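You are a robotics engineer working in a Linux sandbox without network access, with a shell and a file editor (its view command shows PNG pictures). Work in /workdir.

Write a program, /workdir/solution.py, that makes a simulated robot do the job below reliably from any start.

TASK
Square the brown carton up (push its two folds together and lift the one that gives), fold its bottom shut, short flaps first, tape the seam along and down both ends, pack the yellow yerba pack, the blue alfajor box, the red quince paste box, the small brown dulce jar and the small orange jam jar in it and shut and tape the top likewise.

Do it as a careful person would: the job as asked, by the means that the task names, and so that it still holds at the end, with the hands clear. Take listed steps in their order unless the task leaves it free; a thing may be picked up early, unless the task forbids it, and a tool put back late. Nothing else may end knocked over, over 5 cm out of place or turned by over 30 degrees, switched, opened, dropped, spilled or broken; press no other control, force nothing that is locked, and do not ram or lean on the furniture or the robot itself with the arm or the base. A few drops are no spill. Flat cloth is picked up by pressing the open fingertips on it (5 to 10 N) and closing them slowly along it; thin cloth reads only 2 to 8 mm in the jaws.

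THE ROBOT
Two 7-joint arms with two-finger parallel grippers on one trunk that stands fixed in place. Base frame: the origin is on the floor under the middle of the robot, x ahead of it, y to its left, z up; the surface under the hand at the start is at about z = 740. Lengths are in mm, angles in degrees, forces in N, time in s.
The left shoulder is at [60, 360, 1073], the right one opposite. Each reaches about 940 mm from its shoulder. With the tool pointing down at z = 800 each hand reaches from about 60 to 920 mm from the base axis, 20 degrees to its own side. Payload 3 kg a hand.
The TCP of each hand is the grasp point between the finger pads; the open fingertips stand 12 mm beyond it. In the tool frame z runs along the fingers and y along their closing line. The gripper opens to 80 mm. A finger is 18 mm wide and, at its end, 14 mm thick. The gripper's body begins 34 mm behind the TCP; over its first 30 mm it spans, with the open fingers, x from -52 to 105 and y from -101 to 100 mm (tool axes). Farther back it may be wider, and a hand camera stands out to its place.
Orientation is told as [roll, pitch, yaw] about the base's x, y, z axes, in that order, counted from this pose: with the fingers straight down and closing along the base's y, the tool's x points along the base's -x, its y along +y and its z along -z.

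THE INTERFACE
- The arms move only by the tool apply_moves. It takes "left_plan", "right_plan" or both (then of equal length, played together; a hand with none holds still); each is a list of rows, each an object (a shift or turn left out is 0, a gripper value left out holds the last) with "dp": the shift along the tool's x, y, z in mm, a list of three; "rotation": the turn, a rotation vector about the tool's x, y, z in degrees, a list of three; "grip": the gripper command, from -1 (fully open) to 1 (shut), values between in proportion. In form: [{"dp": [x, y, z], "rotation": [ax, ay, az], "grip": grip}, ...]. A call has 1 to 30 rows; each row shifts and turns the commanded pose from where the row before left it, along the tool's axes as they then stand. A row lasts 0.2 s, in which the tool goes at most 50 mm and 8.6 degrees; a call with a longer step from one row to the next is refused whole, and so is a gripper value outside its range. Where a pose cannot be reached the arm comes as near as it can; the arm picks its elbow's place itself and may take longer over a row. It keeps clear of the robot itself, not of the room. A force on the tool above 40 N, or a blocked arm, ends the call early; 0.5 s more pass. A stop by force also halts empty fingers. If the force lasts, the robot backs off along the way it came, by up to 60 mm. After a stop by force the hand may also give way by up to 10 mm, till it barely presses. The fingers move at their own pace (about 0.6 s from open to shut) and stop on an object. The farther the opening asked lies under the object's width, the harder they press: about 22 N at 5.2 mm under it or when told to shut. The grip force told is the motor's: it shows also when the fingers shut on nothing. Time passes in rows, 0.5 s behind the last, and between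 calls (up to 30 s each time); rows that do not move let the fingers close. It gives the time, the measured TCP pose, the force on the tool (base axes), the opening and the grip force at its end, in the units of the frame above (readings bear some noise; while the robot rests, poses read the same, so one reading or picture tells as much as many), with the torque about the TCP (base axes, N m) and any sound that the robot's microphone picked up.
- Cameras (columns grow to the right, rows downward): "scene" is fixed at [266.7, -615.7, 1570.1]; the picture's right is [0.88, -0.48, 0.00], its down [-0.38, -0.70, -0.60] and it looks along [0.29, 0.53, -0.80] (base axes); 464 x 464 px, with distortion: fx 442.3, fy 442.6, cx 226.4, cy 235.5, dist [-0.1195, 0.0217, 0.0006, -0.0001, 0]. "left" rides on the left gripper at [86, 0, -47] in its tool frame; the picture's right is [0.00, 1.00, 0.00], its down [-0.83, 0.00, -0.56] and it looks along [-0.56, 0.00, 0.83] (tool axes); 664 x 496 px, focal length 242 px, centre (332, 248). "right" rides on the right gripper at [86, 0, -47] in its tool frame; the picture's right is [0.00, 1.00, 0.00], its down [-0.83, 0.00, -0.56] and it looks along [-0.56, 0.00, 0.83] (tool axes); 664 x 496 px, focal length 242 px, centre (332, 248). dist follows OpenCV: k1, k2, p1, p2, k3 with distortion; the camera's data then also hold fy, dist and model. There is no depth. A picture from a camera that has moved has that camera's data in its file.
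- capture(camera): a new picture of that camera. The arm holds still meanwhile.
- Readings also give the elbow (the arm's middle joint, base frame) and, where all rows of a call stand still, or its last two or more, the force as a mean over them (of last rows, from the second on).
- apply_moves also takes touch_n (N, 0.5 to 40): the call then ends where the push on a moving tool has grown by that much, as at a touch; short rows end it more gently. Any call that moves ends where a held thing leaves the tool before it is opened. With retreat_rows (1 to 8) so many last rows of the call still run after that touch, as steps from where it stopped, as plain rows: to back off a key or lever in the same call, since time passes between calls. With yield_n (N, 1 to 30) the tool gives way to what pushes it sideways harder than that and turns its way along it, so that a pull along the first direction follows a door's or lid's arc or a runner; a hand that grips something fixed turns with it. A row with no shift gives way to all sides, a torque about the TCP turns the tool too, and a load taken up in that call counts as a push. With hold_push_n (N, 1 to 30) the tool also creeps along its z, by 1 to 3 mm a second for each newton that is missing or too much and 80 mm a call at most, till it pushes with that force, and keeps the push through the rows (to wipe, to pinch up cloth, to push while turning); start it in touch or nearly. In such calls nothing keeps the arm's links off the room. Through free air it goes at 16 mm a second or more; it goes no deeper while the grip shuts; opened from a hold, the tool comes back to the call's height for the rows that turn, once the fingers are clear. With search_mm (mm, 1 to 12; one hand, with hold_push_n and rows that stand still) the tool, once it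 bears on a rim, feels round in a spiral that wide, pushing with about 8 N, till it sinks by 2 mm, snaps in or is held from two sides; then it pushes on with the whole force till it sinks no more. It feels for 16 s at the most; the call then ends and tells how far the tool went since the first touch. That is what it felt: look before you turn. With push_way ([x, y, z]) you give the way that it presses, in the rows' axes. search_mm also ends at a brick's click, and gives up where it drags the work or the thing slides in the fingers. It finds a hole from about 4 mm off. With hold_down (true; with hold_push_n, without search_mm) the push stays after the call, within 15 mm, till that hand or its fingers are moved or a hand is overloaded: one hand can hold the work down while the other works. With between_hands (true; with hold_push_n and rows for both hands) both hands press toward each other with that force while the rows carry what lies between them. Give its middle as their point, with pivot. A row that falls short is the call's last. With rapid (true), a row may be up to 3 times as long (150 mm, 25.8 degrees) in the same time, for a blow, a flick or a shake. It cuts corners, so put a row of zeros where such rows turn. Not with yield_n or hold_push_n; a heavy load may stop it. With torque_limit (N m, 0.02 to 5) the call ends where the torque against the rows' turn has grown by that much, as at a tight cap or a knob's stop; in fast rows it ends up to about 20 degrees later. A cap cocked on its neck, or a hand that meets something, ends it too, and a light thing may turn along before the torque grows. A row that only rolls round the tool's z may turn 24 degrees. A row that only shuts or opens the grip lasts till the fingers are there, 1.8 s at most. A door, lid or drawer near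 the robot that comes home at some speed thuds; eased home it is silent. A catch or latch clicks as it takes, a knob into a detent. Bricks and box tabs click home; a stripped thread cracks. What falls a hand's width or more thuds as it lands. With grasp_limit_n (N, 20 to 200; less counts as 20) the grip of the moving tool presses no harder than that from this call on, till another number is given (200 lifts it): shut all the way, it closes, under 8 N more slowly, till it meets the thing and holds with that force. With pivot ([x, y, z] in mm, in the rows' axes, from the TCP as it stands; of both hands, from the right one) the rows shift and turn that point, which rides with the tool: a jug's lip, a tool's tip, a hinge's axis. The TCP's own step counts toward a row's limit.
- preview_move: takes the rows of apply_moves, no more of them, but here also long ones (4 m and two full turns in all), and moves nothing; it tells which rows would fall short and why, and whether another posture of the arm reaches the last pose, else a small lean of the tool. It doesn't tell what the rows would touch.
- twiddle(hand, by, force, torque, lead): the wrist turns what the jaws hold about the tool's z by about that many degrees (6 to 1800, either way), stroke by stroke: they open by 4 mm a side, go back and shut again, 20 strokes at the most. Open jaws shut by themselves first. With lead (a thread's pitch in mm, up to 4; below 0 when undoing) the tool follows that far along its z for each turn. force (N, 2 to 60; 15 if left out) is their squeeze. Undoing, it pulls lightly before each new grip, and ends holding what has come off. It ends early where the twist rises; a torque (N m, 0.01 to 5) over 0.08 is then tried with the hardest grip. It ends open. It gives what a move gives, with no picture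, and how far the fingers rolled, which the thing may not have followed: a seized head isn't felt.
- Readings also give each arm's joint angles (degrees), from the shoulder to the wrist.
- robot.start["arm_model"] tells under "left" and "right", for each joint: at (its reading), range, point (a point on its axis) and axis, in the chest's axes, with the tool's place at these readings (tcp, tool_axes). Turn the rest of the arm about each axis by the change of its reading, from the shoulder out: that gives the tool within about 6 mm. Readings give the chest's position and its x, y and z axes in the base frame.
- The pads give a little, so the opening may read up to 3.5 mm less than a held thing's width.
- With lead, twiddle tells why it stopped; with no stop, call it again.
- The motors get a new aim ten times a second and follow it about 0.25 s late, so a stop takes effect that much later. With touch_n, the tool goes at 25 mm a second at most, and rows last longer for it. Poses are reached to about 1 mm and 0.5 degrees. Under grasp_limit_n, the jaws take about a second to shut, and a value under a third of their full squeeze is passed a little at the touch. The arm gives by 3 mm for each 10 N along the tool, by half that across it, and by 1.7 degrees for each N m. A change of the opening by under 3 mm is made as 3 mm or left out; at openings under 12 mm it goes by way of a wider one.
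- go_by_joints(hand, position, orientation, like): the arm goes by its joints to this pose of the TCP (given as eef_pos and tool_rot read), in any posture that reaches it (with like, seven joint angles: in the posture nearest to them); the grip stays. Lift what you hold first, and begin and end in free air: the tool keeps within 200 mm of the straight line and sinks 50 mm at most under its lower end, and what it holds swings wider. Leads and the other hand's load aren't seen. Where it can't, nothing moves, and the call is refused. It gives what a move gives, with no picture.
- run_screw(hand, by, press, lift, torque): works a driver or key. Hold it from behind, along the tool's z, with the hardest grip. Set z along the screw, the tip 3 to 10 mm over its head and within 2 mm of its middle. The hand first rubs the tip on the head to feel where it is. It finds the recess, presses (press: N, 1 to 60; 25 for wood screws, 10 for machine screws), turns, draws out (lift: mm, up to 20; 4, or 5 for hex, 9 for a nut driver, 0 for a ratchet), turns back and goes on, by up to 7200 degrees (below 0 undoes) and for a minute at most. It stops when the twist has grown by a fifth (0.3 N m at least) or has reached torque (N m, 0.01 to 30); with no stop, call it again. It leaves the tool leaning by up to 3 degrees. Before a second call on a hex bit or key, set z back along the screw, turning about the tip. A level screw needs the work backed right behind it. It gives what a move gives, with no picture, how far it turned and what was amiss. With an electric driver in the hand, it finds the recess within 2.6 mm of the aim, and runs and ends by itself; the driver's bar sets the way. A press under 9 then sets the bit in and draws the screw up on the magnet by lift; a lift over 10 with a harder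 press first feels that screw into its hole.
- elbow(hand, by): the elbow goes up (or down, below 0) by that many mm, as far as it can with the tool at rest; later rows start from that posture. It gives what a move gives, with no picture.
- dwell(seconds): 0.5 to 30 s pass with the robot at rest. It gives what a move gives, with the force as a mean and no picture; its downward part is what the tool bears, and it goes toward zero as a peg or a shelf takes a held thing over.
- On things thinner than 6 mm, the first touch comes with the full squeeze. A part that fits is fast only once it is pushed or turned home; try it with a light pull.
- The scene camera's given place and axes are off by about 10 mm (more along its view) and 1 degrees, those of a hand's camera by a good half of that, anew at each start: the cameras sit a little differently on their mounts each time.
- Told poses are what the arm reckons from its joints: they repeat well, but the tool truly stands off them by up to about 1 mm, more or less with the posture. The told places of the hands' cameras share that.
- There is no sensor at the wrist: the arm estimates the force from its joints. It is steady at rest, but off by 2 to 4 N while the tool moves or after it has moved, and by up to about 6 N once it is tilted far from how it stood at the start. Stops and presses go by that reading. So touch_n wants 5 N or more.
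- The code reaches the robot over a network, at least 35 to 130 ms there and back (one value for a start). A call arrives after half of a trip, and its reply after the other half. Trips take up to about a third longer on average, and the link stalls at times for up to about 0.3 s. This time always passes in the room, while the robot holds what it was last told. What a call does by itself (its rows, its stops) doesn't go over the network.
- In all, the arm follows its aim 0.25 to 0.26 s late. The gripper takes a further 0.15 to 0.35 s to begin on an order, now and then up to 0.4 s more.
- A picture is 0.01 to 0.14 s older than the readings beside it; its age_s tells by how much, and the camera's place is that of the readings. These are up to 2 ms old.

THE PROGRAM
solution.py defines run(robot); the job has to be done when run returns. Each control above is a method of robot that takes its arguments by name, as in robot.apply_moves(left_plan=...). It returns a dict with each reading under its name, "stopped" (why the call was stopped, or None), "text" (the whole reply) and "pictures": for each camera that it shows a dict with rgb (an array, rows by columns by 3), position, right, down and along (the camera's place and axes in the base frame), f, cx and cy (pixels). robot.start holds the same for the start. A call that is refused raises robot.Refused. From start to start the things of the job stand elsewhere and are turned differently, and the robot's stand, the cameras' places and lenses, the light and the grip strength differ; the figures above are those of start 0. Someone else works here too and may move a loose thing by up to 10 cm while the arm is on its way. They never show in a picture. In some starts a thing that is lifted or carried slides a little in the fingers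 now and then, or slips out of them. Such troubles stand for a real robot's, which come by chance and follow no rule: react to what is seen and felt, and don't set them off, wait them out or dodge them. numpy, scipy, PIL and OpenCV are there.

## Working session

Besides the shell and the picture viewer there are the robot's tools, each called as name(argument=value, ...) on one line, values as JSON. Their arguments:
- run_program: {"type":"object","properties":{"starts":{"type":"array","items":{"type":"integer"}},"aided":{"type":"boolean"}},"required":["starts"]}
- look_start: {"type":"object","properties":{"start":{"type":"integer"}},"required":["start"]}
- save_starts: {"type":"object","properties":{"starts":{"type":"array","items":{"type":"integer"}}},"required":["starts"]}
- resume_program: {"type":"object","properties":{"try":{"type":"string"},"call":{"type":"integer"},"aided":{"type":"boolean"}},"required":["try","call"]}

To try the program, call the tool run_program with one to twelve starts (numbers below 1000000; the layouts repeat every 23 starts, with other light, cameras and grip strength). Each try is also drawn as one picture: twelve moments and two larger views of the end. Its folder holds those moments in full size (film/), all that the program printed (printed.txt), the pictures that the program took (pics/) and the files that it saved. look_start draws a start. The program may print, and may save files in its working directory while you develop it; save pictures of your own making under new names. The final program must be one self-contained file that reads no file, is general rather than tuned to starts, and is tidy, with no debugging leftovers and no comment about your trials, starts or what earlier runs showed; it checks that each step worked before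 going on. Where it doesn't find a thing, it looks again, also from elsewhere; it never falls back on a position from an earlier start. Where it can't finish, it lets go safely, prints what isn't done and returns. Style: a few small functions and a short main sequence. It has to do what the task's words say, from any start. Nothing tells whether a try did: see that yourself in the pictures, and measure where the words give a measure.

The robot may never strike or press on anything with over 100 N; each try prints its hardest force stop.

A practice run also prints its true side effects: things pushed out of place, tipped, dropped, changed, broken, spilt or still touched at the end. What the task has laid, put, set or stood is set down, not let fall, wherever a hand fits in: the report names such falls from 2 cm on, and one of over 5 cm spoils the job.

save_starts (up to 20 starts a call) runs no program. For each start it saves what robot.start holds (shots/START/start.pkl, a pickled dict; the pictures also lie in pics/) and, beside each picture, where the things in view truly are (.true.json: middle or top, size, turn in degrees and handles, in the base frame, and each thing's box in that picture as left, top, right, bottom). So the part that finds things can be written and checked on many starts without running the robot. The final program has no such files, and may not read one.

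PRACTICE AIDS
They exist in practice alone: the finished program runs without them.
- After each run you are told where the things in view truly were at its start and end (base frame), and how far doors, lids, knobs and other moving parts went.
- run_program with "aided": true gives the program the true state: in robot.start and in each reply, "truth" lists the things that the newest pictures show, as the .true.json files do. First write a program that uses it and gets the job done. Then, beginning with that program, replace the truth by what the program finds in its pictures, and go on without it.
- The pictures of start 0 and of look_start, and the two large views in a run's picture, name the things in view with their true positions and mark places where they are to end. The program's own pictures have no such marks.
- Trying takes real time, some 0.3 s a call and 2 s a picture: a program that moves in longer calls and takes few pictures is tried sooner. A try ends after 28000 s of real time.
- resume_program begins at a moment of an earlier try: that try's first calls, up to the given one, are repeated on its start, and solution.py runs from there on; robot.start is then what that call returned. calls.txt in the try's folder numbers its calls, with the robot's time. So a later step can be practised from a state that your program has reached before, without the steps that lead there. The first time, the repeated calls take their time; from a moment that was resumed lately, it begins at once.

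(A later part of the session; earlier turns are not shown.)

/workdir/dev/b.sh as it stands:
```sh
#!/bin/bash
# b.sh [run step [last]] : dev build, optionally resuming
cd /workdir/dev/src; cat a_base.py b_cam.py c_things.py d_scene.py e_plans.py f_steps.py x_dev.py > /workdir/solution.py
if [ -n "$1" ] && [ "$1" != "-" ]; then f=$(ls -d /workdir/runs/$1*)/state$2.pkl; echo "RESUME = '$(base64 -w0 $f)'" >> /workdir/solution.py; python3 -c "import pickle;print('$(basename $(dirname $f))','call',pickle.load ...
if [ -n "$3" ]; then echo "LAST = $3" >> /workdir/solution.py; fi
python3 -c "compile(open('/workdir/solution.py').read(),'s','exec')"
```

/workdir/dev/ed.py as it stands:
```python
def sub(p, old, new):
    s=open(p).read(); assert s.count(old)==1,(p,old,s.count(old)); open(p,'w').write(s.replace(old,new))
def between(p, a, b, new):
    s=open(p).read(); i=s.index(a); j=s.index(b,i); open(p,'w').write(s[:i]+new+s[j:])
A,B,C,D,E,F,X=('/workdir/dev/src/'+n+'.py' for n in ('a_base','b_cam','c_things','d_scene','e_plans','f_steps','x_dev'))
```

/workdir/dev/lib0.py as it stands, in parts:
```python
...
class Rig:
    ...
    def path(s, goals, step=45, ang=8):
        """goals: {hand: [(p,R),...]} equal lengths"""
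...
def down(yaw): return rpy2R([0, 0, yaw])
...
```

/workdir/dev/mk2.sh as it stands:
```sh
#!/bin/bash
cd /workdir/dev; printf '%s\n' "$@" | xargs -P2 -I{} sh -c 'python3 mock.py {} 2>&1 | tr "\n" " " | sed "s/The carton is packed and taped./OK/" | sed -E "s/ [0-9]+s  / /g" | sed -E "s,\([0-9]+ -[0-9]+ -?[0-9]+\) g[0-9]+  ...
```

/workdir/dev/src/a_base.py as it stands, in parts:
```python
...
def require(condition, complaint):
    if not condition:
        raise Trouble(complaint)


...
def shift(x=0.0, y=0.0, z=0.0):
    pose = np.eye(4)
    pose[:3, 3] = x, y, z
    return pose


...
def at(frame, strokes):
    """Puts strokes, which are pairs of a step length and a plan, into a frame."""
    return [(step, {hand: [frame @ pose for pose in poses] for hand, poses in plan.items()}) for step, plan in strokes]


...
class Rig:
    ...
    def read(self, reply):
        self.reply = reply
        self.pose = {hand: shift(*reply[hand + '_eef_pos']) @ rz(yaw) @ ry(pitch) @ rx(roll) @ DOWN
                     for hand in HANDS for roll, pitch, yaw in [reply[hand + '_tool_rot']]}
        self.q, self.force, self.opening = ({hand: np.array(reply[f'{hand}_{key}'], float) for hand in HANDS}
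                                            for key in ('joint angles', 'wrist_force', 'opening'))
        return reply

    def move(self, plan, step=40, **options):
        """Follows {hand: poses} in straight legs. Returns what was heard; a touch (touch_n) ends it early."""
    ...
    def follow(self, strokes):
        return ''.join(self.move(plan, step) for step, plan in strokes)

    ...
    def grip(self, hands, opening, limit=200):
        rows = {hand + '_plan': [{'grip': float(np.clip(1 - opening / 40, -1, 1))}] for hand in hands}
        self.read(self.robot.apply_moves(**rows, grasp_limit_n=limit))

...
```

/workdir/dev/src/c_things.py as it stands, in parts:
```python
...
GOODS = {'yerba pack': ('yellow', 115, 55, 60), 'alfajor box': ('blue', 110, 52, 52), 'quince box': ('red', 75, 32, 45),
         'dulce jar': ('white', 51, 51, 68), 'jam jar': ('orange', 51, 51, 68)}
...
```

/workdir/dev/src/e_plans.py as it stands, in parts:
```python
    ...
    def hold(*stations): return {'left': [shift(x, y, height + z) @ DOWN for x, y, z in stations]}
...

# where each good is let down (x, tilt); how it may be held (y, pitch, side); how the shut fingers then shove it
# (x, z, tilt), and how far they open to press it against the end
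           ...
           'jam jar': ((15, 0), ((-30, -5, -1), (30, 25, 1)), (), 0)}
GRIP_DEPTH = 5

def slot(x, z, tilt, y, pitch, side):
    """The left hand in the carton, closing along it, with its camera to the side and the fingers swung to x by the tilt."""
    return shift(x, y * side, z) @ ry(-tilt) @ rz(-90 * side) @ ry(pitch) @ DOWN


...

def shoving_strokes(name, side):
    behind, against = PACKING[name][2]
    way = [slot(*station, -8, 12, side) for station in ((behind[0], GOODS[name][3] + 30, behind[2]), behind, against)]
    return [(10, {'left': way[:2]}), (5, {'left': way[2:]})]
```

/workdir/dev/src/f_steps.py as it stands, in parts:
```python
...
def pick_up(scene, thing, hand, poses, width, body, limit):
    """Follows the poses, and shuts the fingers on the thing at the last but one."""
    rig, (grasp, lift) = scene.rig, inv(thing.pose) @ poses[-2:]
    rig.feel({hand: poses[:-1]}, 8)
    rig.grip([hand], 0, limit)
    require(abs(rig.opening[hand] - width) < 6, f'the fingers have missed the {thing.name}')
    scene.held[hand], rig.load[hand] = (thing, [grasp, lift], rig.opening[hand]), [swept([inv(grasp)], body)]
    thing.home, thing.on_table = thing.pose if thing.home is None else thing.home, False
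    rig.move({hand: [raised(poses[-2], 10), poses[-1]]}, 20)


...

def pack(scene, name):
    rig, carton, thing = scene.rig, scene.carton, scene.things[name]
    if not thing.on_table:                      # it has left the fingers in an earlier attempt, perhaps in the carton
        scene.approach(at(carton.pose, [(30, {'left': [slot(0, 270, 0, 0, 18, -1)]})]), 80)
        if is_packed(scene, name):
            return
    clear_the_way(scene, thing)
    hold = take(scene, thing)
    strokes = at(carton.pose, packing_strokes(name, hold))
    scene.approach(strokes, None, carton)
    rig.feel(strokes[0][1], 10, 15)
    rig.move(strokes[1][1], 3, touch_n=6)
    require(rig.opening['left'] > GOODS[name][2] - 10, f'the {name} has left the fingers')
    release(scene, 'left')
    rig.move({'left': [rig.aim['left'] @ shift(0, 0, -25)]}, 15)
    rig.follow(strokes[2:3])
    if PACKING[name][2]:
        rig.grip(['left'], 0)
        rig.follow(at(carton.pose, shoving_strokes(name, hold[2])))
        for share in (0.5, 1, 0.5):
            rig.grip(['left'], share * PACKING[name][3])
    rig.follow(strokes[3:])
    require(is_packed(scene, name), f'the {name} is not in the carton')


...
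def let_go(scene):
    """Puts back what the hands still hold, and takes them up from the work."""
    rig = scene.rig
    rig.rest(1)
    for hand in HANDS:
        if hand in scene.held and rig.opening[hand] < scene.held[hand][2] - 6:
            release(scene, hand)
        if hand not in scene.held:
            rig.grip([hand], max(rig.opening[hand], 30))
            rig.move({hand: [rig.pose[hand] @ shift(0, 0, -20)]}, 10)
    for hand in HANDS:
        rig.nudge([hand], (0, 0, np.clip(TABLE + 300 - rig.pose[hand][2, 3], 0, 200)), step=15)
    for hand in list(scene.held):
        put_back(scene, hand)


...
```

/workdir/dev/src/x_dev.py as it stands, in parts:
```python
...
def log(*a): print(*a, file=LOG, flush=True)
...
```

```bash
cd /workdir/dev; python3 - <<'E'
import sys; sys.path.insert(0,'/workdir/dev')
from ed import *
between(E, "# where each good is let down", "GRIP_DEPTH = 5", '''# where each good is let down (x, tilt); how it may be held (y, pitch, side); from where to where the shut fingers then
# shove it (x, z, tilt); and where and how far they open to press it square against the end (y, pitch, opening)
BOX_HOLDS = ((-8, 12, -1), (-8, 12, 1), (0, 25, -1), (0, 25, 1))
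PACKING = {'yerba pack': ((-38, -22), BOX_HOLDS, ((0, 46, 0), (-12, 46, -8)), ((-8, 12, 80),)),
           'alfajor box': ((24, 10), BOX_HOLDS, ((-24, 52, -10), (14, 52, 0)), ((-8, 12, 45), (24, 24, 70), (-24, 3, 72))),
           'quince box': ((-24, -10), BOX_HOLDS, ((10, 41, 0), (-12, 41, 0)), ()),
           'dulce jar': ((15, 0), ((30, 25, -1), (-30, -5, 1)), (), ()),
           'jam jar': ((15, 0), ((-30, -5, -1), (30, 25, 1)), (), ())}
''')
sub(F, """    if PACKING[name][2]:
        rig.grip(['left'], 0)
        rig.follow(at(carton.pose, shoving_strokes(name, hold[2])))
        for share in (0.5, 1, 0.5):
            rig.grip(['left'], share * PACKING[name][3])
""", """    if PACKING[name][2]:
        shove(scene, name, hold[2])
""")
sub(F, """def pack(scene, name):""", '''def shove(scene, name, side):
    """Pushes a box on to its place in the carton, where the hand is too wide to set it down."""
    rig, frame, (*_, stations, presses) = scene.rig, scene.carton.pose, PACKING[name]
    rig.grip(['left'], 0)
    rig.follow(at(frame, shoving_strokes(name, side)))
    for y, pitch, opening in presses:
        rig.move({'left': [frame @ slot(*stations[-1], y, pitch, side)]}, 12)
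        for share in (0.5, 1, 0):
            rig.grip(['left'], share * opening)


def pack(scene, name):''')
E
awk '/STEP 13/,/RETRY/' ../runs/084_start64/log.txt | tail -12 | cut -c1-200; awk '/STEP 17/,0' ../runs/084_start64/log.txt | grep -E "^F|RETRY|^G|^V" | cut -c1-150; ./b.sh 084_start39 12 15
```

```text
  459 go_by left [-2,1,2] [-1,0,0] 59.7 80.0 
  460 go_by left [-1,2,0] [-1,-1,0] 59.7 80.0 
  461 go_by left [0,0,2] [-1,-1,0] 59.7 80.0 
  462 go_by left [1,2,0] [-1,-1,0] 59.7 80.0 
  463 go_by left [-2,1,1] [-1,-1,-1] 59.7 80.0 
  464 go_by left [-1,0,1] [-1,0,-1] 59.7 80.0 
  465 go_by left [0,0,1] [0,-1,-1] 59.7 80.0 
  466 go_by left [-2,-1,0] [-1,0,-1] 59.7 80.0 
  467 apply [24,58,-2,74,6,15,105] l [-2,0,0] [-1,-1,-1] 59.7 80.0 
F 468 quince box [867.  22.  90.]  [0.76] err [ 1.5 -0.9] 0.0 
  469 apply [25,79,-5,45,9,24,106] l [0,0,3] [-1,0,0] 59.5 80.0 stopped in row 11 (left hand): the force on the tool changed by as much as was asked; the commanded pose now lies on the row's line, as 
RETRY 469 stopped in row 11 (left hand): the force on the tool changed by as much as was asked; the commanded pose now lies on the row's line, as far along as the tool got
F 649 tape gun [ 576. -718.    1.]  [0.9] err [-2.  -0.3] -0.6 
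RETRY 652 stopped in row 5 (right hand): the held thing left the tool; the commanded pose is now the measured one
F 667 carton [ 545. -242.   28.] [42. 51. 84. 83.] [0.81] err [-0.4  0.9] -0.5 Bb90 Bf90 Bl90 Br90 Tb51 Tf42 Tl89 Tr89 w88
F 672 tape gun [ 580. -721.    3.]  [0.84] err [-1.7 -0.6] -0.5 
G 690 [-1.8  2.1 -0.1] [-1.5 -2.8 -1.1] grip 23.6
G 692 [-1.1  0.5  0.5] [-1.1  0.2 -1.2] grip 24.0
G 706 [ 1.7 -5.7  2.9] [-0.1  9.3 -3.2] grip 24.2
F 724 carton [ 545. -241.   28.] [83. 84. 82. 81.] [0.81] err [-0.9 -0.6] -0.0 Bb90 Bf90 Bl90 Br90 Tb90 Tf90 Tl90 Tr90 w88
V tape_shares [1.0, 1.0, 1.0]
084_start39 call 386
```

resume_program(try="084_start39", call=386, aided=true)

```text
start 39: the program ran to its end; ended at 1277 s after 370 calls; force stops 0; side effects: none; picture: runs/086_start39/film.png
truly, at the start (base frame, mm): brown carton middle [663.0, -274.0, 742.0], turned -64.0 degrees; yellow yerba pack middle [664.0, 43.0, 775.0], turned 180.0 degrees; brown carton inside top [623.0, -293.0, 823.0], turned -64.0 degrees; blue alfajor box middle [664.0, -49.0, 771.0], turned 180.0 degrees; red quince paste box middle [664.0, 178.0, 767.0], turned 180.0 degrees; small brown dulce jar middle [716.0, 118.0, 779.0], turned 180.0 degrees; small orange jam jar middle [612.0, 118.0, 779.0], turned 180.0 degrees; green parts tray middle [664.0, 56.0, 746.0], turned 180.0 degrees; brown carton left bottom flap middle [567.0, -276.0, 748.0], turned to 0.0 degrees (shut 90.0, open 0.0); brown carton front bottom flap middle [581.0, -314.0, 742.0], turned to 0.0 degrees (shut 90.0, open 0.0); brown carton left wall middle [646.0, -238.0, 748.0], turned to 2.0 degrees (shut 90.0, open 0.0); brown carton back bottom flap middle [651.0, -458.0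, 751.0], turned to 0.0 degrees (shut 90.0, open 0.0); brown carton back wall middle [733.0, -418.0, 751.0], turned to 178.0 degrees (shut 90.0, open 0.0); brown carton left top flap middle [724.0, -200.0, 748.0], turned to 0.0 degrees (shut 90.0, open 0.0); brown carton front top flap middle [745.0, -234.0, 742.0], turned to 0.0 degrees (shut 90.0, open 0.0); brown carton back top flap middle [815.0, -378.0, 751.0], turned to 0.0 degrees (shut 90.0, open 0.0)
truly, at the end (base frame, mm): brown carton middle [516.0, -165.0, 792.0], turned 32.0 degrees; yellow yerba pack middle [483.0, -272.0, 777.0], turned -51.0 degrees; brown carton inside top [559.0, -234.0, 748.0], turned 32.0 degrees; blue alfajor box middle [632.0, -212.0, 773.0], turned -85.0 degrees; red quince paste box middle [521.0, -247.0, 770.0], turned -52.0 degrees; small brown dulce jar middle [712.0, 120.0, 779.0], turned -171.0 degrees; small orange jam jar middle [612.0, 118.0, 779.0], turned 180.0 degrees; green parts tray middle [663.0, 56.0, 746.0], turned -180.0 degrees; brown carton left top flap middle [458.0, -297.0, 880.0], turned to -0.0 degrees (shut 90.0, open 0.0); brown carton back top flap middle [618.0, -319.0, 878.0], turned to -31.1 degrees (shut 90.0, open 0.0); brown carton right top flap middle [666.0, -168.0, 880.0], turned to -1.4 degrees (shut 90.0, open 0.0); brown carton left wall middle [458.0, -297.0, 792.0], turned to 87.6 degrees (shut 90.0, open 0.0); brown carton right wall middle [666.0, -169.0, 792.0], turned to 87.6 degrees (shut 90.0, open 0.0); brown carton front top flap middle [505.0, -147.0, 878.0], turned to -30.1 degrees (shut 90.0, open 0.0); brown carton back wall middle [607.0, -301.0, 792.0], turned to 92.4 degrees (shut 90.0, open 0.0); brown carton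 right bottom flap middle [632.0, -191.0, 745.0], turned to 89.8 degrees (shut 90.0, open 0.0)
truly, parts that move: brown carton left bottom flap turns from 90 (shut) to 0 (open) degrees: 0 at the start, 0 to 89.9 on the way, 89.8 at the end; brown carton front bottom flap turns from 90 (shut) to 0 (open) degrees: 0 at the start, 0 to 90.2 on the way, 90.1 at the end; brown carton left wall turns from 90 (shut) to 0 (open) degrees: 2 at the start, 2 to 87.6 on the way, 87.6 at the end; brown carton back bottom flap turns from 90 (shut) to 0 (open) degrees: 0 at the start, 0 to 90.2 on the way, 90.1 at the end; brown carton back wall turns from 90 (shut) to 0 (open) degrees: 178 at the start, 92.4 to 178 on the way, 92.4 at the end; brown carton left top flap turns from 90 (shut) to 0 (open) degrees: 0 at the start, 0 to 0 on the way, -0 at the end; brown carton front top flap turns from 90 (shut) to 0 (open) degrees: 0 at the start, -49 to 0 on the way, -30.1 at the end; brown carton back top flap turns from 90 (shut) to 0 (open) degrees: 0 at the start, -31.2 to 0 on the way, -31.1 at the end
Trying to pack the dulce jar: stopped in row 22 (left hand): the force on the tool changed by as much as was asked; the commanded pose now lies on the row's line, as far along as the tool got.
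Trying to pack the dulce jar: stopped in row 22 (left hand): the force on the tool changed by as much as was asked; the commanded pose now lies on the row's line, as far along as the tool got.
Trying to pack the dulce jar: stopped in row 22 (left hand): the force on the tool changed by as much as was asked; the commanded pose now lies on the row's line, as far along as the tool got.
Trying to pack the dulce jar: stopped in row 22 (left hand): the force on the tool changed by as much as was asked; the commanded pose now lies on the row's line, as far along as the tool got.
Trying to pack the dulce jar: stopped in row 21 (left hand): the force on the tool changed by as much as was asked; the commanded pose now lies on the row's line, as far along as the tool got.
Trying to pack the dulce jar: stopped in row 22 (left hand): the force on the tool changed by as much as was asked; the commanded pose now lies on the row's line, as far along as the tool got.
failed at pack the dulce jar 753 Trouble('gave up')
```

```bash
cd /workdir/dev; python3 - <<'E'
import sys; sys.path.insert(0,'/workdir/dev')
from ed import *
between(E, "# where each good is let down", "GRIP_DEPTH = 5", '''# where each good is let down (x, tilt); how it may be held (y, pitch, side); from where to where the shut fingers then
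# shove it (x, aside, z, tilt), and how far they open to press it against the end. The alfajor box goes along a wall,
# because it can creep sideways while it leans on the edge of the inner flap.
BOX_HOLDS = ((-8, 12, -1), (-8, 12, 1), (0, 25, -1), (0, 25, 1))
PACKING = {'yerba pack': ((-38, -22), BOX_HOLDS, ((0, 0, 46, 0), (-12, 0, 46, -8)), 80),
           'alfajor box': ((24, 10), ((18, 25, -1), (-18, -5, 1)), ((-24, -8, 52, -10), (14, -8, 51, 0)), 70),
           'quince box': ((-24, -10), BOX_HOLDS, ((10, 0, 41, 0), (-12, 0, 41, 0)), 0),
           'dulce jar': ((15, 0), ((30, 25, -1), (-30, -5, 1)), (), 0),
           'jam jar': ((15, 0), ((-30, -5, -1), (30, 25, 1)), (), 0)}
''')
s=open(E).read(); i=s.index("def shoving_strokes"); open(E,'w').write(s[:i]+'''def shoving_strokes(name, hold):
    behind, against = PACKING[name][2]
    over = *behind[:2], GOODS[name][3] + 30, behind[3]
    way = [shift(0, aside) @ slot(x, z, tilt, *hold) for x, aside, z, tilt in (over, behind, against)]
    return [(10, {'left': way[:2]}), (5, {'left': way[2:]})]
''')
between(F, "def shove(scene", "def pack(scene", "")
sub(F, """        shove(scene, name, hold[2])
""", """        rig.grip(['left'], 0)
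        rig.follow(at(carton.pose, shoving_strokes(name, hold)))
        for share in (0.5, 1, 0.5):
            rig.grip(['left'], share * PACKING[name][3])
""")
E
./b.sh 084_start39 12 13; cat mock.py | head -70
```

```text
084_start39 call 386
import sys,json,time,numpy as np
SRC='/workdir/dev/src/'
for f in ('a_base','b_cam','c_things','d_scene','e_plans','f_steps'): exec(compile(open(SRC+f+'.py').read(),f,'exec'))
np.set_printoptions(suppress=True,precision=1,linewidth=200)
import pickle,warnings; warnings.simplefilter('ignore')
LAY=json.load(open('/workdir/dev/layouts.json'))
class Mock:
    class Refused(Exception): pass
    def __init__(s,start):
        S=pickle.load(open(f'/workdir/shots/{start}/start.pkl','rb')); s.q={h:np.array(S[h+'_joint angles']) for h in HANDS}
        s.p={h:sided(h,joint_frames(s.q[h][None])[0,-1]) for h in HANDS}; s.o={h:80. for h in HANDS}; s.start=s.rep(); s.n=0; s.low=99
    def rep(s,stop=None):
        r={'stopped':stop,'text':'heard rip'}
        for h in HANDS:
            e=Rotation.from_matrix((s.p[h]@DOWN)[:3,:3]).as_euler('xyz',degrees=True)
            r.update({h+'_eef_pos':s.p[h][:3,3],h+'_tool_rot':e,h+'_joint angles':s.q[h],h+'_wrist_force':[0,0,0],h+'_opening':s.o[h]})
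        return r
    def apply_moves(s,left_plan=None,right_plan=None,**k):
        s.n+=1
        P={h:r for h,r in (('left',left_plan),('right',right_plan)) if r}
        for i in range(len(next(iter(P.values())))):
            for h,rows in P.items():
                r=rows[i]
                if 'grip' in r: s.o[h]=40*(1-r['grip']); continue
                p=s.p[h]@shift(*r['dp'])@spin(r['rotation']); q=joint_courses(h,s.q[h][None],[p])[0,0]
                s.note('lim',np.minimum(q-LOW,HIGH-q).min()); s.note('jerk',35-np.abs(q-s.q[h]).max())
                s.p[h],s.q[h]=p,q
            g=ball_gaps(*balls('left',s.q['left']),*balls('right',s.q['right'])); s.note('hh',g[HAND:,HAND:].min()); g[HAND:,HAND:]=99; s.note('arm',g.min()-12)
        return s.rep()
    def note(s,k,v):
        if hasattr(s,'G'): k=s.step+':'+k; s.G[k]=min(s.G.get(k,99),round(v))
    def dwell(s,seconds): return s.rep()
    def go_by_joints(s,hand,position,orientation,like):
        s.n+=1; s.q[hand]=np.array(like); s.p[hand]=sided(hand,joint_frames(s.q[hand][None])[0,-1]); return s.rep()
def survey(self):
    L=LAY[str(self.start)]; self.edge=L['edge']
    if self.rig: self.rig.robot.rig=self.rig
    for n,t in self.things.items(): t.pose=place(*L[n][:2],TABLE,L[n][2]); t.on_table=True; self.top=TABLE
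def find(self,thing,views=None,hands=HANDS):
    if not views: self.watch(thing,hands)
    return []
Scene.look=lambda s,h:None; Scene.find=find; require=lambda c,t:(None if c or 'reach' not in t else print(' OUT',end='')); tape_shares=lambda *a:[0,0,0]; seen_inside=lambda *a:1; Scene.spot=lambda s,t,v,a:(t.pose,t.shape,1)
STEPS[0]=('look',survey)
_cs=Scene.choose_site
def cs(self,places,costs,tasks,spheres,slide=None):
    t=time.time(); s=_cs(self,places,costs,list(tasks),spheres,slide); plans=[joined(k) for k in tasks]; B=self.blocks(self.carton,table=False)
    g=min([least_gap(swept([s],spheres),B)]+[least_gap(swept([s@p for p in P],HAND_BALLS),B) for pl in plans for P in pl.values()])
    m=[round(best_courses(at(s,k),self.blocks(self.carton))[0]) for k in tasks]
    print(f'  ({s[0,3]:.0f} {s[1,3]:.0f} {heading(s):.0f}) g{g:.0f} m{m[:4]+[min(m[4:])] if len(m)>4 else m} {time.time()-t:.0f}s'.replace(', ',','),end='',flush=True)
    return s
Scene.choose_site=cs
_cg=choose_grasp
def choose_grasp(sc,th):
    r=_cg(sc,th); l=np.degrees(np.arcsin(r[0][1][2,1]))
    if (not r[2] or abs(l)>7) and getattr(sc,'said',0)!=(th.name,r[2],round(l)): print(f' [{th.name[:3]} {int(r[2])} l{l:.0f}]',end=''); sc.said=(th.name,r[2],round(l))
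    return r
edge_contrast=lambda *a:1
_gs=Rig.go_straight
def gs(s,hand,*a):
    r=_gs(s,hand,*a)
    if not r: print(f' J{s.robot.step}',end='')
    return r
Rig.go_straight=gs
_ea=easiest
def easiest(sc,ch):
    r=_ea(sc,ch)
    if len(ch)==4: B=sc.blocks(sc.carton); print(f' cage{[c is r for c in ch].index(True)}:{best_courses(r,B)[0]:.0f}/{least_gap(np.vstack([swept(p,HAND_BALLS) for p in joined(r).values()]),B):.0f}',end='')
    return r
_succ=succeeds
def succeeds(scene,name,*a):
```

resume_program(try="084_start39", call=386, aided=true)

```text
start 39: the program ran to its end; ended at 900 s after 167 calls; force stops 0; side effects: none; picture: runs/087_start39/film.png
truly, at the start (base frame, mm): brown carton middle [663.0, -274.0, 742.0], turned -64.0 degrees; yellow yerba pack middle [664.0, 43.0, 775.0], turned 180.0 degrees; brown carton inside top [623.0, -293.0, 823.0], turned -64.0 degrees; blue alfajor box middle [664.0, -49.0, 771.0], turned 180.0 degrees; red quince paste box middle [664.0, 178.0, 767.0], turned 180.0 degrees; small brown dulce jar middle [716.0, 118.0, 779.0], turned 180.0 degrees; small orange jam jar middle [612.0, 118.0, 779.0], turned 180.0 degrees; green parts tray middle [664.0, 56.0, 746.0], turned 180.0 degrees; brown carton left bottom flap middle [567.0, -276.0, 748.0], turned to 0.0 degrees (shut 90.0, open 0.0); brown carton front bottom flap middle [581.0, -314.0, 742.0], turned to 0.0 degrees (shut 90.0, open 0.0); brown carton left wall middle [646.0, -238.0, 748.0], turned to 2.0 degrees (shut 90.0, open 0.0); brown carton back bottom flap middle [651.0, -458.0, 751.0], turned to 0.0 degrees (shut 90.0, open 0.0); brown carton back wall middle [733.0, -418.0, 751.0], turned to 178.0 degrees (shut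 90.0, open 0.0); brown carton left top flap middle [724.0, -200.0, 748.0], turned to 0.0 degrees (shut 90.0, open 0.0); brown carton front top flap middle [745.0, -234.0, 742.0], turned to 0.0 degrees (shut 90.0, open 0.0); brown carton back top flap middle [815.0, -378.0, 751.0], turned to 0.0 degrees (shut 90.0, open 0.0)
truly, at the end (base frame, mm): brown carton middle [532.0, -184.0, 792.0], turned 25.0 degrees; yellow yerba pack middle [483.0, -289.0, 777.0], turned -62.0 degrees; brown carton inside top [567.0, -258.0, 748.0], turned 25.0 degrees; blue alfajor box middle [637.0, -228.0, 773.0], turned 110.0 degrees; red quince paste box middle [527.0, -268.0, 770.0], turned -59.0 degrees; small brown dulce jar middle [719.0, 202.0, 779.0], turned -169.0 degrees; small orange jam jar middle [606.0, 152.0, 779.0], turned -179.0 degrees; brown carton front top flap middle [524.0, -165.0, 878.0], turned to -30.1 degrees (shut 90.0, open 0.0); brown carton back top flap middle [616.0, -349.0, 878.0], turned to -31.1 degrees (shut 90.0, open 0.0); brown carton right top flap middle [681.0, -205.0, 880.0], turned to -0.9 degrees (shut 90.0, open 0.0); brown carton left top flap middle [459.0, -308.0, 880.0], turned to -0.0 degrees (shut 90.0, open 0.0); brown carton back wall middle [607.0, -329.0, 792.0], turned to 92.4 degrees (shut 90.0, open 0.0); brown carton right wall middle [680.0, -206.0, 792.0], turned to 87.6 degrees (shut 90.0, open 0.0); brown carton left wall middle [459.0, -308.0, 792.0], turned to 87.6 degrees (shut 90.0, open 0.0); brown carton front bottom flap middle [549.0, -221.0, 742.0], turned to 90.1 degrees (shut 90.0, open 0.0); brown carton back bottom flap middle [590.0, -292.0, 742.0], turned to 90.1 degrees (shut 90.0, open 0.0)
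truly, parts that move: brown carton left bottom flap turns from 90 (shut) to 0 (open) degrees: 0 at the start, 0 to 89.9 on the way, 89.8 at the end; brown carton front bottom flap turns from 90 (shut) to 0 (open) degrees: 0 at the start, 0 to 90.2 on the way, 90.1 at the end; brown carton left wall turns from 90 (shut) to 0 (open) degrees: 2 at the start, 2 to 87.6 on the way, 87.6 at the end; brown carton back bottom flap turns from 90 (shut) to 0 (open) degrees: 0 at the start, 0 to 90.2 on the way, 90.1 at the end; brown carton back wall turns from 90 (shut) to 0 (open) degrees: 178 at the start, 92.4 to 178 on the way, 92.4 at the end; brown carton left top flap turns from 90 (shut) to 0 (open) degrees: 0 at the start, 0 to 0 on the way, -0 at the end; brown carton front top flap turns from 90 (shut) to 0 (open) degrees: 0 at the start, -41.7 to 0 on the way, -30.1 at the end; brown carton back top flap turns from 90 (shut) to 0 (open) degrees: 0 at the start, -31.2 to 0 on the way, -31.1 at the end
Trying to pack the alfajor box: the fingers have missed the alfajor box.
Letting go: stopped in row 3 (left hand): the held thing left the tool; the commanded pose is now the measured one.
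Trying to pack the alfajor box: the fingers have missed the alfajor box.
Letting go: stopped in row 3 (left hand): the held thing left the tool; the commanded pose is now the measured one.
Trying to pack the alfajor box: the fingers have missed the alfajor box.
Letting go: stopped in row 3 (left hand): the held thing left the tool; the commanded pose is now the measured one.
all done 553 238
```

```bash
cd /workdir/runs/087_start39; grep -vE "go_by" log.txt | cut -c1-150 | sed -n 1,75p
```

```text
STEP 12 pack the alfajor box 386
  387 apply [17,44,45,81,-34,50,-176] l [0,0,-1] [-1,-2,2] 79.8 80.0 
  395 apply [19,63,8,54,24,80,11] l [-1,1,3] [0,-2,0] 79.8 80.0 
F 396 alfajor box [663. -47.  -0.]  [0.69] err [ 0.7 -2.2] 0.1 
  397 apply [21,64,9,61,24,71,10] l [0,-1,2] [1,-2,0] 79.8 80.0 
  398 apply [21,64,9,61,24,71,10] l [-1,0,6] [1,-2,0] 58.6 80.0 
  399 apply [22,64,9,61,24,71,10] l [-5,-1,11] [1,-2,0] 57.1 80.0 
  400 apply [22,64,9,61,24,71,10] l [-2,-1,1] [1,-2,0] 78.1 80.0 
  401 apply [19,63,9,54,23,80,11] l [0,0,1] [1,-2,0] 78.1 80.0 
  402 apply [19,63,9,54,23,80,11] l [-1,0,2] [1,-2,0] 70.1 80.0 
  405 apply [14,64,18,53,14,79,14] l [-1,-2,2] [0,-2,0] 70.1 80.0 
F 406 alfajor box [664. -51.  -0.]  [0.7] err [ 0.1 -2.3] 0.1 
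  407 apply [16,67,19,59,15,70,14] l [-2,-1,3] [0,-3,0] 70.1 80.0 
  408 apply [16,66,19,60,15,70,13] l [-1,-2,8] [0,-3,0] 58.6 80.0 
RETRY 408 the fingers have missed the alfajor box
  409 dwell  [-1,-2,8] [0,-3,0] 58.6 80.0 
  410 apply [16,66,19,60,15,70,14] l [-1,-1,2] [0,-3,0] 59.4 80.0 
  411 apply [16,65,18,59,15,72,14] l [-1,-2,1] [0,-2,0] 57.1 80.0 stopped in row 3 (left hand): the held thing left the tool; the commanded pose is no
TROUBLE ['stopped in row 3 (left hand): the held thing left the tool; the commanded pose is now the measured one'] [16. 65. 18. 59. 15. 72. 14.] [-16.
  412 apply [16,65,18,58,15,72,14] [-16,-20,-2,142,17,58,-97] lr [-1,-1,2] [0,-3,0] 80.0 80.0 
  417 apply [27,23,5,90,14,65,-85] [-17,-22,-2,144,17,58,-97] lr [0,-1,0] [0,-2,0] 80.0 80.0 
F 419 carton [ 544. -243.   28.] [-31. -33.  -8.   0.] [0.68] err [ 1.1 -1.7] -0.8 Bb90 Bf90 Bl90 Br90 Tb-31 Tf-30 Tl-0 Tr-1 w88
  420 apply [27,23,5,90,14,65,-85] l [0,-1,0] [0,-2,0] 80.0 80.0 
  424 apply [11,66,26,52,8,79,17] l [-1,0,4] [-2,-2,0] 80.0 80.0 
F 425 alfajor box [669. -50.   0.]  [0.7] err [-0.1 -2.1] -0.1 
  426 apply [12,69,25,58,8,70,16] l [1,1,4] [-2,-2,0] 80.0 80.0 
  427 apply [12,68,25,58,8,70,17] l [0,-2,5] [-2,-2,0] 59.4 80.0 
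  428 apply [13,68,25,58,8,70,17] l [-4,-1,12] [-2,-2,0] 57.1 80.0 
  429 apply [13,68,25,58,8,70,17] l [-2,0,2] [-2,-3,0] 78.1 80.0 
  430 apply [11,68,25,50,8,80,16] l [-1,-2,2] [-2,-2,0] 78.1 80.0 
  431 apply [11,68,25,50,8,80,16] l [0,-2,1] [-2,-2,1] 70.1 80.0 
  433 apply [13,64,16,55,21,77,8] l [-2,-1,3] [-2,-1,0] 70.1 80.0 
F 434 alfajor box [669. -54.  -1.]  [0.59, 0.4] err [ 0.5 -2. ] 0.9 
  435 apply [16,67,17,59,21,70,7] l [0,-1,2] [-2,-1,0] 70.1 80.0 
  436 apply [16,67,17,58,21,70,7] l [1,-1,8] [-2,-1,0] 61.1 80.0 
RETRY 436 the fingers have missed the alfajor box
  437 dwell  [0,-1,8] [-2,-1,0] 60.9 80.0 
  438 apply [16,67,17,58,21,70,8] l [-2,-3,4] [-2,-1,0] 61.3 80.0 
  439 apply [16,66,17,58,21,72,8] l [-3,-3,1] [-2,-2,1] 60.7 80.0 stopped in row 3 (left hand): the held thing left the tool; the commanded pose is no
TROUBLE ['stopped in row 3 (left hand): the held thing left the tool; the commanded pose is now the measured one'] [16. 66. 17. 58. 21. 72.  8.] [-17.
  440 apply [16,66,17,58,21,72,8] [-17,-22,-2,144,17,59,-97] lr [-3,-1,0] [-2,-2,1] 79.6 80.0 
  445 apply [27,23,4,90,15,65,-85] [-16,-21,-2,144,17,58,-97] lr [0,-2,2] [0,-1,0] 79.6 80.0 
F 447 carton [ 543. -243.   28.] [-31. -32.  -9.   2.] [0.69] err [ 1.8 -1.2] -0.5 Bb90 Bf90 Bl90 Br90 Tb-31 Tf-30 Tl-0 Tr-1 w88
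  448 apply [27,23,4,90,15,65,-85] l [0,-2,2] [0,-1,0] 79.6 80.0 
  453 apply [10,67,24,52,14,78,10] l [-1,-1,1] [-1,-2,1] 79.6 80.0 
F 454 alfajor box [675. -56.  -1.]  [0.65] err [ 0.3 -2.1] 0.0 
  455 apply [13,71,24,55,14,71,10] l [0,0,4] [-1,-2,1] 79.6 80.0 
  456 apply [13,70,24,55,14,71,10] l [-2,-1,6] [-1,-2,1] 61.5 80.0 
  457 apply [13,70,24,55,14,71,11] l [-5,0,11] [-1,-2,1] 59.8 80.0 
  458 apply [13,70,24,55,14,71,11] l [-2,-1,1] [-1,-2,1] 77.7 80.0 
  459 apply [11,70,24,47,13,80,11] l [-2,0,2] [-1,-2,1] 77.7 80.0 
  460 apply [11,70,24,47,13,80,11] l [-3,-3,2] [-1,-2,1] 69.5 80.0 
  462 apply [11,70,24,47,13,80,11] l [-3,-3,2] [-1,-2,1] 69.5 80.0 
F 463 alfajor box [676. -61.  -2.]  [0.65] err [ 0.1 -1.8] 0.6 
  464 apply [14,72,24,52,14,72,11] l [-1,-1,2] [-1,-2,2] 69.5 80.0 
  465 apply [14,72,24,52,14,72,11] l [-1,2,6] [-1,-2,2] 61.7 80.0 
RETRY 465 the fingers have missed the alfajor box
  466 dwell  [-1,2,6] [-2,-2,2] 61.7 80.0 
  467 apply [14,72,24,52,14,73,11] l [-1,-1,5] [-1,-2,2] 62.6 80.0 
  468 apply [13,72,24,50,14,75,11] l [-4,-2,0] [-1,-2,2] 60.3 80.0 stopped in row 3 (left hand): the held thing left the tool; the commanded pose is n
TROUBLE ['stopped in row 3 (left hand): the held thing left the tool; the commanded pose is now the measured one'] [13. 72. 24. 50. 14. 75. 11.] [-16.
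  469 apply [13,72,24,50,14,75,11] [-16,-21,-2,144,17,58,-97] lr [-2,-2,0] [-1,-2,2] 80.0 80.0 
  474 apply [27,23,4,89,15,65,-85] [-16,-21,-2,144,17,58,-97] lr [1,-2,-1] [-2,-1,1] 80.0 80.0 
F 476 carton [ 544. -243.   28.] [-31. -33.  -8.  -1.] [0.72] err [ 1.5 -1.5] -0.9 Bb90 Bf90 Bl90 Br90 Tb-31 Tf-30 Tl-0 Tr-1 w88
  477 apply [27,23,4,89,15,65,-85] l [1,-2,-1] [-2,-1,1] 80.0 80.0 
  481 apply [9,74,32,42,4,82,14] l [0,-2,4] [-1,-1,1] 80.0 80.0 
F 482 alfajor box [681. -61.  -1.]  [0.64] err [ 0. -2.] 0.4 
  483 apply [11,76,32,49,5,73,14] l [0,0,5] [-1,-2,1] 80.0 80.0 
  484 apply [11,75,32,49,5,73,14] l [0,1,8] [-1,-2,0] 61.3 80.0 
  485 apply [-3,61,32,77,7,65,6] l [-3,-7,19] [-1,-2,0] 57.8 80.0 
  486 apply [-3,61,32,77,7,65,6] l [-1,-2,2] [-2,-2,0] 77.7 80.0 
  487 apply [-5,60,32,70,7,74,6] l [-2,-1,2] [-2,-2,0] 77.7 80.0 
  488 apply [-5,60,32,70,7,74,6] l [-2,-1,2] [-2,-2,0] 69.7 80.0 
  493 apply [13,31,14,115,-57,20,-105] l [2,0,-1] [0,-2,1] 69.7 80.0 
F 494 alfajor box [666.  36.  -2.]  [0.93] err [-0.6 -1.8] 0.1 
```

```bash
cd /workdir/dev; python3 - <<'E'
import sys; sys.path.insert(0,'/workdir/dev')
from ed import *
between(E, "# where each good is let down", "GRIP_DEPTH = 5", '''# where each good is let down (x, tilt); how it may be held (y, pitch, side); from where to where the shut fingers then
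# shove it (x, z, tilt), and how far they open to press it against the end
BOX_HOLDS = ((-8, 12, -1), (-8, 12, 1), (0, 25, -1), (0, 25, 1))
PACKING = {'yerba pack': ((-38, -22), BOX_HOLDS, ((0, 46, 0), (-12, 46, -8)), 80),
           'alfajor box': ((24, 10), ((18, 25, -1), (-18, -5, 1), (5, 17, -1), *BOX_HOLDS[:2]), ((-24, 52, -10), (14, 51, 0)), 66),
           'quince box': ((-24, -10), BOX_HOLDS, ((10, 41, 0), (-12, 41, 0)), 0),
           'dulce jar': ((15, 0), ((30, 25, -1), (-30, -5, 1)), (), 0),
           'jam jar': ((15, 0), ((-30, -5, -1), (30, 25, 1)), (), 0)}
WALL_HOLDS = {-1: (26, 25, -1), 1: (-26, -5, 1)}
''')
s=open(E).read(); i=s.index("def shoving_strokes"); open(E,'w').write(s[:i]+'''def shoving_strokes(name, hold):
    behind, against = PACKING[name][2]
    way = [slot(*station, *hold) for station in ((behind[0], GOODS[name][3] + 30, behind[2]), behind, against)]
    return [(10, {'left': way[:2]}), (5, {'left': way[2:]})]
''')
sub(F, """        rig.grip(['left'], 0)
        rig.follow(at(carton.pose, shoving_strokes(name, hold)))
        for share in (0.5, 1, 0.5):
            rig.grip(['left'], share * PACKING[name][3])
""", """        shove(scene, name, hold)
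""")
sub(F, """def pack(scene, name):""", '''def shove(scene, name, hold):
    """Pushes a box on to its place in the carton, where the hand is too wide to set it down.

    The alfajor box leans on the inner flap's edge at first and may creep to the wall, so it is pushed there as well.
    """
    for lane in [WALL_HOLDS[hold[2]], hold] if name == 'alfajor box' else [hold]:
        scene.rig.grip(['left'], 0)
        scene.rig.follow(at(scene.carton.pose, shoving_strokes(name, lane)))
        for share in (0.5, 1, 0.5):
            scene.rig.grip(['left'], share * PACKING[name][3])


def pack(scene, name):''')
sub(F, "require(abs(rig.opening[hand] - width) < 6, f'the fingers have missed", "require(-6 < rig.opening[hand] - width < 13, f'the fingers have missed")
sub(F, "rig.grip([hand], max(rig.opening[hand], 30))", "rig.grip([hand], max(rig.opening[hand] + 10, 30))")
E
sed -i "s/^_cg=choose_grasp/_cg=choose_grasp\n_take=take\ndef take(sc,th):\n    h=_take(sc,th)\n    if 'alf' in th.name: print(' H',h,end='')\n    return h/" mock.py
cat >> src/x_dev.py <<'E'
_take = take
def take(scene, thing):
    h = _take(scene, thing); log('H', thing.name, h, scene.rig.opening['left']); return h
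E
export OMP_NUM_THREADS=1; timeout 570 ./mk2.sh 16 21 18 0 1 3 4 5 6 8 10 11 2>&1 | sed -E 's/\([0-9]+ -[0-9]+ -?[0-9]+\) g[0-9]+ m\[[-0-9,]+\]//g' | cut -c1-200
```

```text
16 448       1s cage0:19/108   9s J11 H (-8, 12, -1) J12 J13 J14OK {} 37s 
18 396       2s cage2:19/161   3s H (18, 25, -1) J12 [qui 0 l-24] [qui 0 l-30] J13 J14 J15OK {} 23s 
0 298       1s cage2:20/87   3s J11 H (18, 25, -1) J12 J13 J14 J15OK {'6:lim': 7} 22s 
21 498       1s cage2:20/161   93s H (18, 25, -1) J14 [jam 0 l18]OK {} 188s 
3 400       1s cage3:19/140   4s H (18, 25, -1)OK {} 23s 
1 496       1s cage2:20/161   91s J11 H (18, 25, -1) J12 [qui 0 l12] [qui 0 l-24] [qui 0 l18] J13 J14 J15OK {} 186s 
4 496      52s J6   1s cage2:19/161   43s H (-8, 12, -1) J17OK {} 108s 
6 398       1s cage3:20/161   20s J11 H (18, 25, -1) J12 J13 J14 J15OK {} 58s 
5 448       1s cage0:26/161   38s H (18, 25, -1)OK {} 110s 
10 346       2s cage2:19/157   3s H (5, 17, -1) J12OK {} 20s 
8 348       1s cage2:19/134   11s H (18, 25, -1) J13 J14OK {} 36s 
11 448       1s cage0:20/120   9s H (18, 25, -1) J14 J15OK {} 34s 
```

```bash
cd /workdir/dev; ./b.sh -
```

```text
(no output)
```

run_program(starts=[39,44,27,32,56,46,47,49,63,65,66,82], aided=true)

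```text
start 39: the program ran to its end; ended at 1131 s after 671 calls; force stops 0; side effects: none; picture: runs/088_start39/film.png
truly, at the start (base frame, mm): brown carton middle [663.0, -274.0, 742.0], turned -64.0 degrees; yellow yerba pack middle [664.0, 43.0, 775.0], turned 180.0 degrees; brown carton inside top [623.0, -293.0, 823.0], turned -64.0 degrees; blue alfajor box middle [664.0, -49.0, 771.0], turned 180.0 degrees; red quince paste box middle [664.0, 178.0, 767.0], turned 180.0 degrees; small brown dulce jar middle [716.0, 118.0, 779.0], turned 180.0 degrees; small orange jam jar middle [612.0, 118.0, 779.0], turned 180.0 degrees; green parts tray middle [664.0, 56.0, 746.0], turned 180.0 degrees; brown carton left bottom flap middle [567.0, -276.0, 748.0], turned to 0.0 degrees (shut 90.0, open 0.0); brown carton front bottom flap middle [581.0, -314.0, 742.0], turned to 0.0 degrees (shut 90.0, open 0.0); brown carton left wall middle [646.0, -238.0, 748.0], turned to 2.0 degrees (shut 90.0, open 0.0); brown carton back bottom flap middle [651.0, -458.0, 751.0], turned to 0.0 degrees (shut 90.0, open 0.0); brown carton back wall middle [733.0, -418.0, 751.0], turned to 178.0 degrees (shut 90.0, open 0.0); brown carton left top flap middle [724.0, -200.0, 748.0], turned to 0.0 degrees (shut 90.0, open 0.0); brown carton front top flap middle [745.0, -234.0, 742.0], turned to 0.0 degrees (shut 90.0, open 0.0); brown carton back top flap middle [815.0, -378.0, 751.0], turned to 0.0 degrees (shut 90.0, open 0.0)
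truly, at the end (base frame, mm): brown carton middle [511.0, -174.0, 792.0], turned 30.0 degrees; brown carton right top flap middle [625.0, -204.0, 839.0], turned to 89.8 degrees (shut 90.0, open 0.0); brown carton left top flap middle [483.0, -282.0, 839.0], turned to 89.8 degrees (shut 90.0, open 0.0); brown carton front top flap middle [531.0, -209.0, 843.0], turned to 90.1 degrees (shut 90.0, open 0.0); brown carton back top flap middle [578.0, -277.0, 843.0], turned to 90.0 degrees (shut 90.0, open 0.0); brown carton left wall middle [449.0, -304.0, 792.0], turned to 87.6 degrees (shut 90.0, open 0.0); brown carton right wall middle [660.0, -182.0, 792.0], turned to 87.6 degrees (shut 90.0, open 0.0); green parts tray middle [664.0, 56.0, 746.0], turned 180.0 degrees; brown carton back wall middle [598.0, -312.0, 792.0], turned to 92.4 degrees (shut 90.0, open 0.0); red tape gun middle [676.0, -645.0, 769.0], turned 8.0 degrees
truly, parts that move: brown carton left bottom flap turns from 90 (shut) to 0 (open) degrees: 0 at the start, 0 to 164.9 on the way, 89.7 at the end; brown carton front bottom flap turns from 90 (shut) to 0 (open) degrees: 0 at the start, -0.2 to 90.3 on the way, 90 at the end; brown carton left wall turns from 90 (shut) to 0 (open) degrees: 2 at the start, 2 to 134.4 on the way, 87.6 at the end; brown carton back bottom flap turns from 90 (shut) to 0 (open) degrees: 0 at the start, 0 to 90.2 on the way, 90 at the end; brown carton back wall turns from 90 (shut) to 0 (open) degrees: 178 at the start, 45.6 to 178 on the way, 92.4 at the end; brown carton left top flap turns from 90 (shut) to 0 (open) degrees: 0 at the start, -1.5 to 99.3 on the way, 89.8 at the end; brown carton front top flap turns from 90 (shut) to 0 (open) degrees: 0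 at the start, -64 to 90.1 on the way, 90.1 at the end; brown carton back top flap turns from 90 (shut) to 0 (open) degrees: 0 at the start, -66.3 to 90 on the way, 90 at the end
all done 671 1447

start 44: the program ran to its end; ended at 1155 s after 745 calls; force stops 0; side effects: none; picture: runs/088_start44/film.png
truly, at the start (base frame, mm): brown carton middle [669.0, -41.0, 742.0], turned -96.0 degrees; yellow yerba pack middle [826.0, 294.0, 775.0], turned 8.0 degrees; brown carton inside top [625.0, -37.0, 823.0], turned -96.0 degrees; blue alfajor box middle [813.0, 385.0, 771.0], turned 8.0 degrees; red quince paste box middle [846.0, 160.0, 767.0], turned 8.0 degrees; small brown dulce jar middle [786.0, 212.0, 779.0], turned 8.0 degrees; small orange jam jar middle [888.0, 227.0, 779.0], turned 8.0 degrees; brown carton back bottom flap middle [563.0, -191.0, 751.0], turned to 0.0 degrees (shut 90.0, open 0.0); brown carton back wall middle [654.0, -200.0, 751.0], turned to 178.0 degrees (shut 90.0, open 0.0); brown carton right bottom flap middle [563.0, -232.0, 745.0], turned to -0.0 degrees (shut 90.0, open 0.0); brown carton right wall middle [650.0, -240.0, 745.0], turned to 2.0 degrees (shut 90.0, open 0.0); brown carton back top flap middle [745.0, -209.0, 751.0], turned to 0.0 degrees (shut 90.0, open 0.0); brown carton front bottom flap middle [578.0, -32.0, 742.0], turned to 0.0 degrees (shut 90.0, open 0.0); brown carton right top flap middle [737.0, -248.0, 745.0], turned to -0.0 degrees (shut 90.0, open 0.0); brown carton left bottom flap middle [586.0, 7.0, 748.0], turned to 0.0 degrees (shut 90.0, open 0.0); green parts tray middle [828.0, 281.0, 746.0], turned 8.0 degrees
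truly, at the end (base frame, mm): brown carton middle [589.0, -113.0, 792.0], turned 24.0 degrees; yellow yerba pack middle [542.0, -219.0, 777.0], turned -61.0 degrees; blue alfajor box middle [692.0, -161.0, 773.0], turned -72.0 degrees; red quince paste box middle [582.0, -196.0, 770.0], turned -59.0 degrees; small brown dulce jar middle [652.0, -209.0, 777.0], turned 40.0 degrees; small orange jam jar middle [627.0, -151.0, 779.0], turned 122.0 degrees; brown carton right top flap middle [737.0, -136.0, 880.0], turned to -1.0 degrees (shut 90.0, open 0.0); brown carton left top flap middle [513.0, -236.0, 880.0], turned to -1.4 degrees (shut 90.0, open 0.0); brown carton front top flap middle [581.0, -94.0, 878.0], turned to -30.3 degrees (shut 90.0, open 0.0); brown carton back top flap middle [670.0, -278.0, 878.0], turned to -31.2 degrees (shut 90.0, open 0.0); brown carton right wall middle [737.0, -136.0, 792.0], turned to 87.6 degrees (shut 90.0, open 0.0); brown carton left wall middle [514.0, -236.0, 792.0], turned to 87.6 degrees (shut 90.0, open 0.0); brown carton back wall middle [662.0, -259.0, 792.0], turned to 92.4 degrees (shut 90.0, open 0.0); red tape gun middle [713.0, -455.0, 769.0], turned -21.0 degrees; brown carton right bottom flap middle [700.0, -154.0, 745.0], turned to 89.7 degrees (shut 90.0, open 0.0); brown carton left bottom flap middle [551.0, -218.0, 745.0], turned to 89.7 degrees (shut 90.0, open 0.0)
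truly, parts that move: brown carton back bottom flap turns from 90 (shut) to 0 (open) degrees: 0 at the start, 0 to 90.3 on the way, 90 at the end; brown carton back wall turns from 90 (shut) to 0 (open) degrees: 178 at the start, 45.8 to 178 on the way, 92.4 at the end; brown carton right bottom flap turns from 90 (shut) to 0 (open) degrees: -0 at the start, -0 to 164.7 on the way, 89.7 at the end; brown carton right wall turns from 90 (shut) to 0 (open) degrees: 2 at the start, 2 to 134.2 on the way, 87.6 at the end; brown carton back top flap turns from 90 (shut) to 0 (open) degrees: 0 at the start, -66.5 to 1.7 on the way, -31.2 at the end; brown carton front bottom flap turns from 90 (shut) to 0 (open) degrees: 0 at the start, 0 to 90.3 on the way, 90 at the end; brown carton right top flap turns from 90 (shut) to 0 (open) degrees: -0 at the start, -1 to -0 on the way, -1 at the end; brown carton left bottom flap turns from 90 (shut) to 0 (open) degrees: 0 at the start, 0 to 164.9 on the way, 89.7 at the end
Trying to pack the dulce jar: stopped in row 22 (left hand): the force on the tool changed by as much as was asked; the commanded pose now lies on the row's line, as far along as the tool got.
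Trying to pack the dulce jar: stopped in row 22 (left hand): the force on the tool changed by as much as was asked; the commanded pose now lies on the row's line, as far along as the tool got.
Trying to shut the top: a place is out of reach.
Trying to shut the top: a place is out of reach.
Trying to shut the top: a place is out of reach.
Trying to shut the top: a place is out of reach.
Trying to shut the top: a place is out of reach.
Trying to shut the top: a place is out of reach.
failed at shut the top 742 Trouble('gave up')

start 27: the program ran to its end; ended at 1201 s after 687 calls; force stops 0; side effects: none; picture: runs/088_start27/film.png
truly, at the start (base frame, mm): brown carton middle [619.0, -287.0, 742.0], turned -66.0 degrees; yellow yerba pack middle [812.0, 95.0, 775.0], turned 155.0 degrees; brown carton inside top [578.0, -305.0, 823.0], turned -66.0 degrees; blue alfajor box middle [773.0, 12.0, 771.0], turned 155.0 degrees; red quince paste box middle [869.0, 218.0, 767.0], turned 155.0 degrees; small brown dulce jar middle [891.0, 141.0, 779.0], turned 155.0 degrees; small orange jam jar middle [796.0, 185.0, 779.0], turned 155.0 degrees; brown carton front bottom flap middle [535.0, -324.0, 742.0], turned to 0.0 degrees (shut 90.0, open 0.0); brown carton left bottom flap middle [523.0, -286.0, 748.0], turned to 0.0 degrees (shut 90.0, open 0.0); brown carton back bottom flap middle [599.0, -470.0, 751.0], turned to 0.0 degrees (shut 90.0, open 0.0); brown carton left wall middle [603.0, -251.0, 748.0], turned to 2.0 degrees (shut 90.0, open 0.0); brown carton back wall middle [683.0, -434.0, 751.0], turned to 178.0 degrees (shut 90.0, open 0.0); brown carton left top flap middle [683.0, -216.0, 748.0], turned to 0.0 degrees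 (shut 90.0, open 0.0); brown carton front top flap middle [703.0, -251.0, 742.0], turned to 0.0 degrees (shut 90.0, open 0.0); brown carton back top flap middle [767.0, -397.0, 751.0], turned to 0.0 degrees (shut 90.0, open 0.0)
truly, at the end (base frame, mm): brown carton middle [580.0, -116.0, 792.0], turned 25.0 degrees; yellow yerba pack middle [530.0, -219.0, 777.0], turned 117.0 degrees; brown carton inside top [614.0, -190.0, 748.0], turned 25.0 degrees; blue alfajor box middle [679.0, -162.0, 773.0], turned 107.0 degrees; red quince paste box middle [571.0, -200.0, 770.0], turned 114.0 degrees; small brown dulce jar middle [893.0, 147.0, 779.0], turned 149.0 degrees; small orange jam jar middle [796.0, 185.0, 779.0], turned 155.0 degrees; green parts tray middle [817.0, 107.0, 746.0], turned 155.0 degrees; brown carton left top flap middle [506.0, -240.0, 880.0], turned to -1.5 degrees (shut 90.0, open 0.0); brown carton back top flap middle [663.0, -281.0, 878.0], turned to -31.1 degrees (shut 90.0, open 0.0); brown carton right top flap middle [728.0, -138.0, 880.0], turned to -0.0 degrees (shut 90.0, open 0.0); brown carton left wall middle [507.0, -240.0, 792.0], turned to 87.6 degrees (shut 90.0, open 0.0); brown carton back wall middle [654.0, -262.0, 792.0], turned to 92.4 degrees (shut 90.0, open 0.0); brown carton right wall middle [728.0, -138.0, 792.0], turned to 87.6 degrees (shut 90.0, open 0.0); brown carton front top flap middle [572.0, -97.0, 878.0], turned to -30.3 degrees (shut 90.0, open 0.0); brown carton left bottom flap middle [543.0, -221.0, 745.0], turned to 89.7 degrees (shut 90.0, open 0.0)
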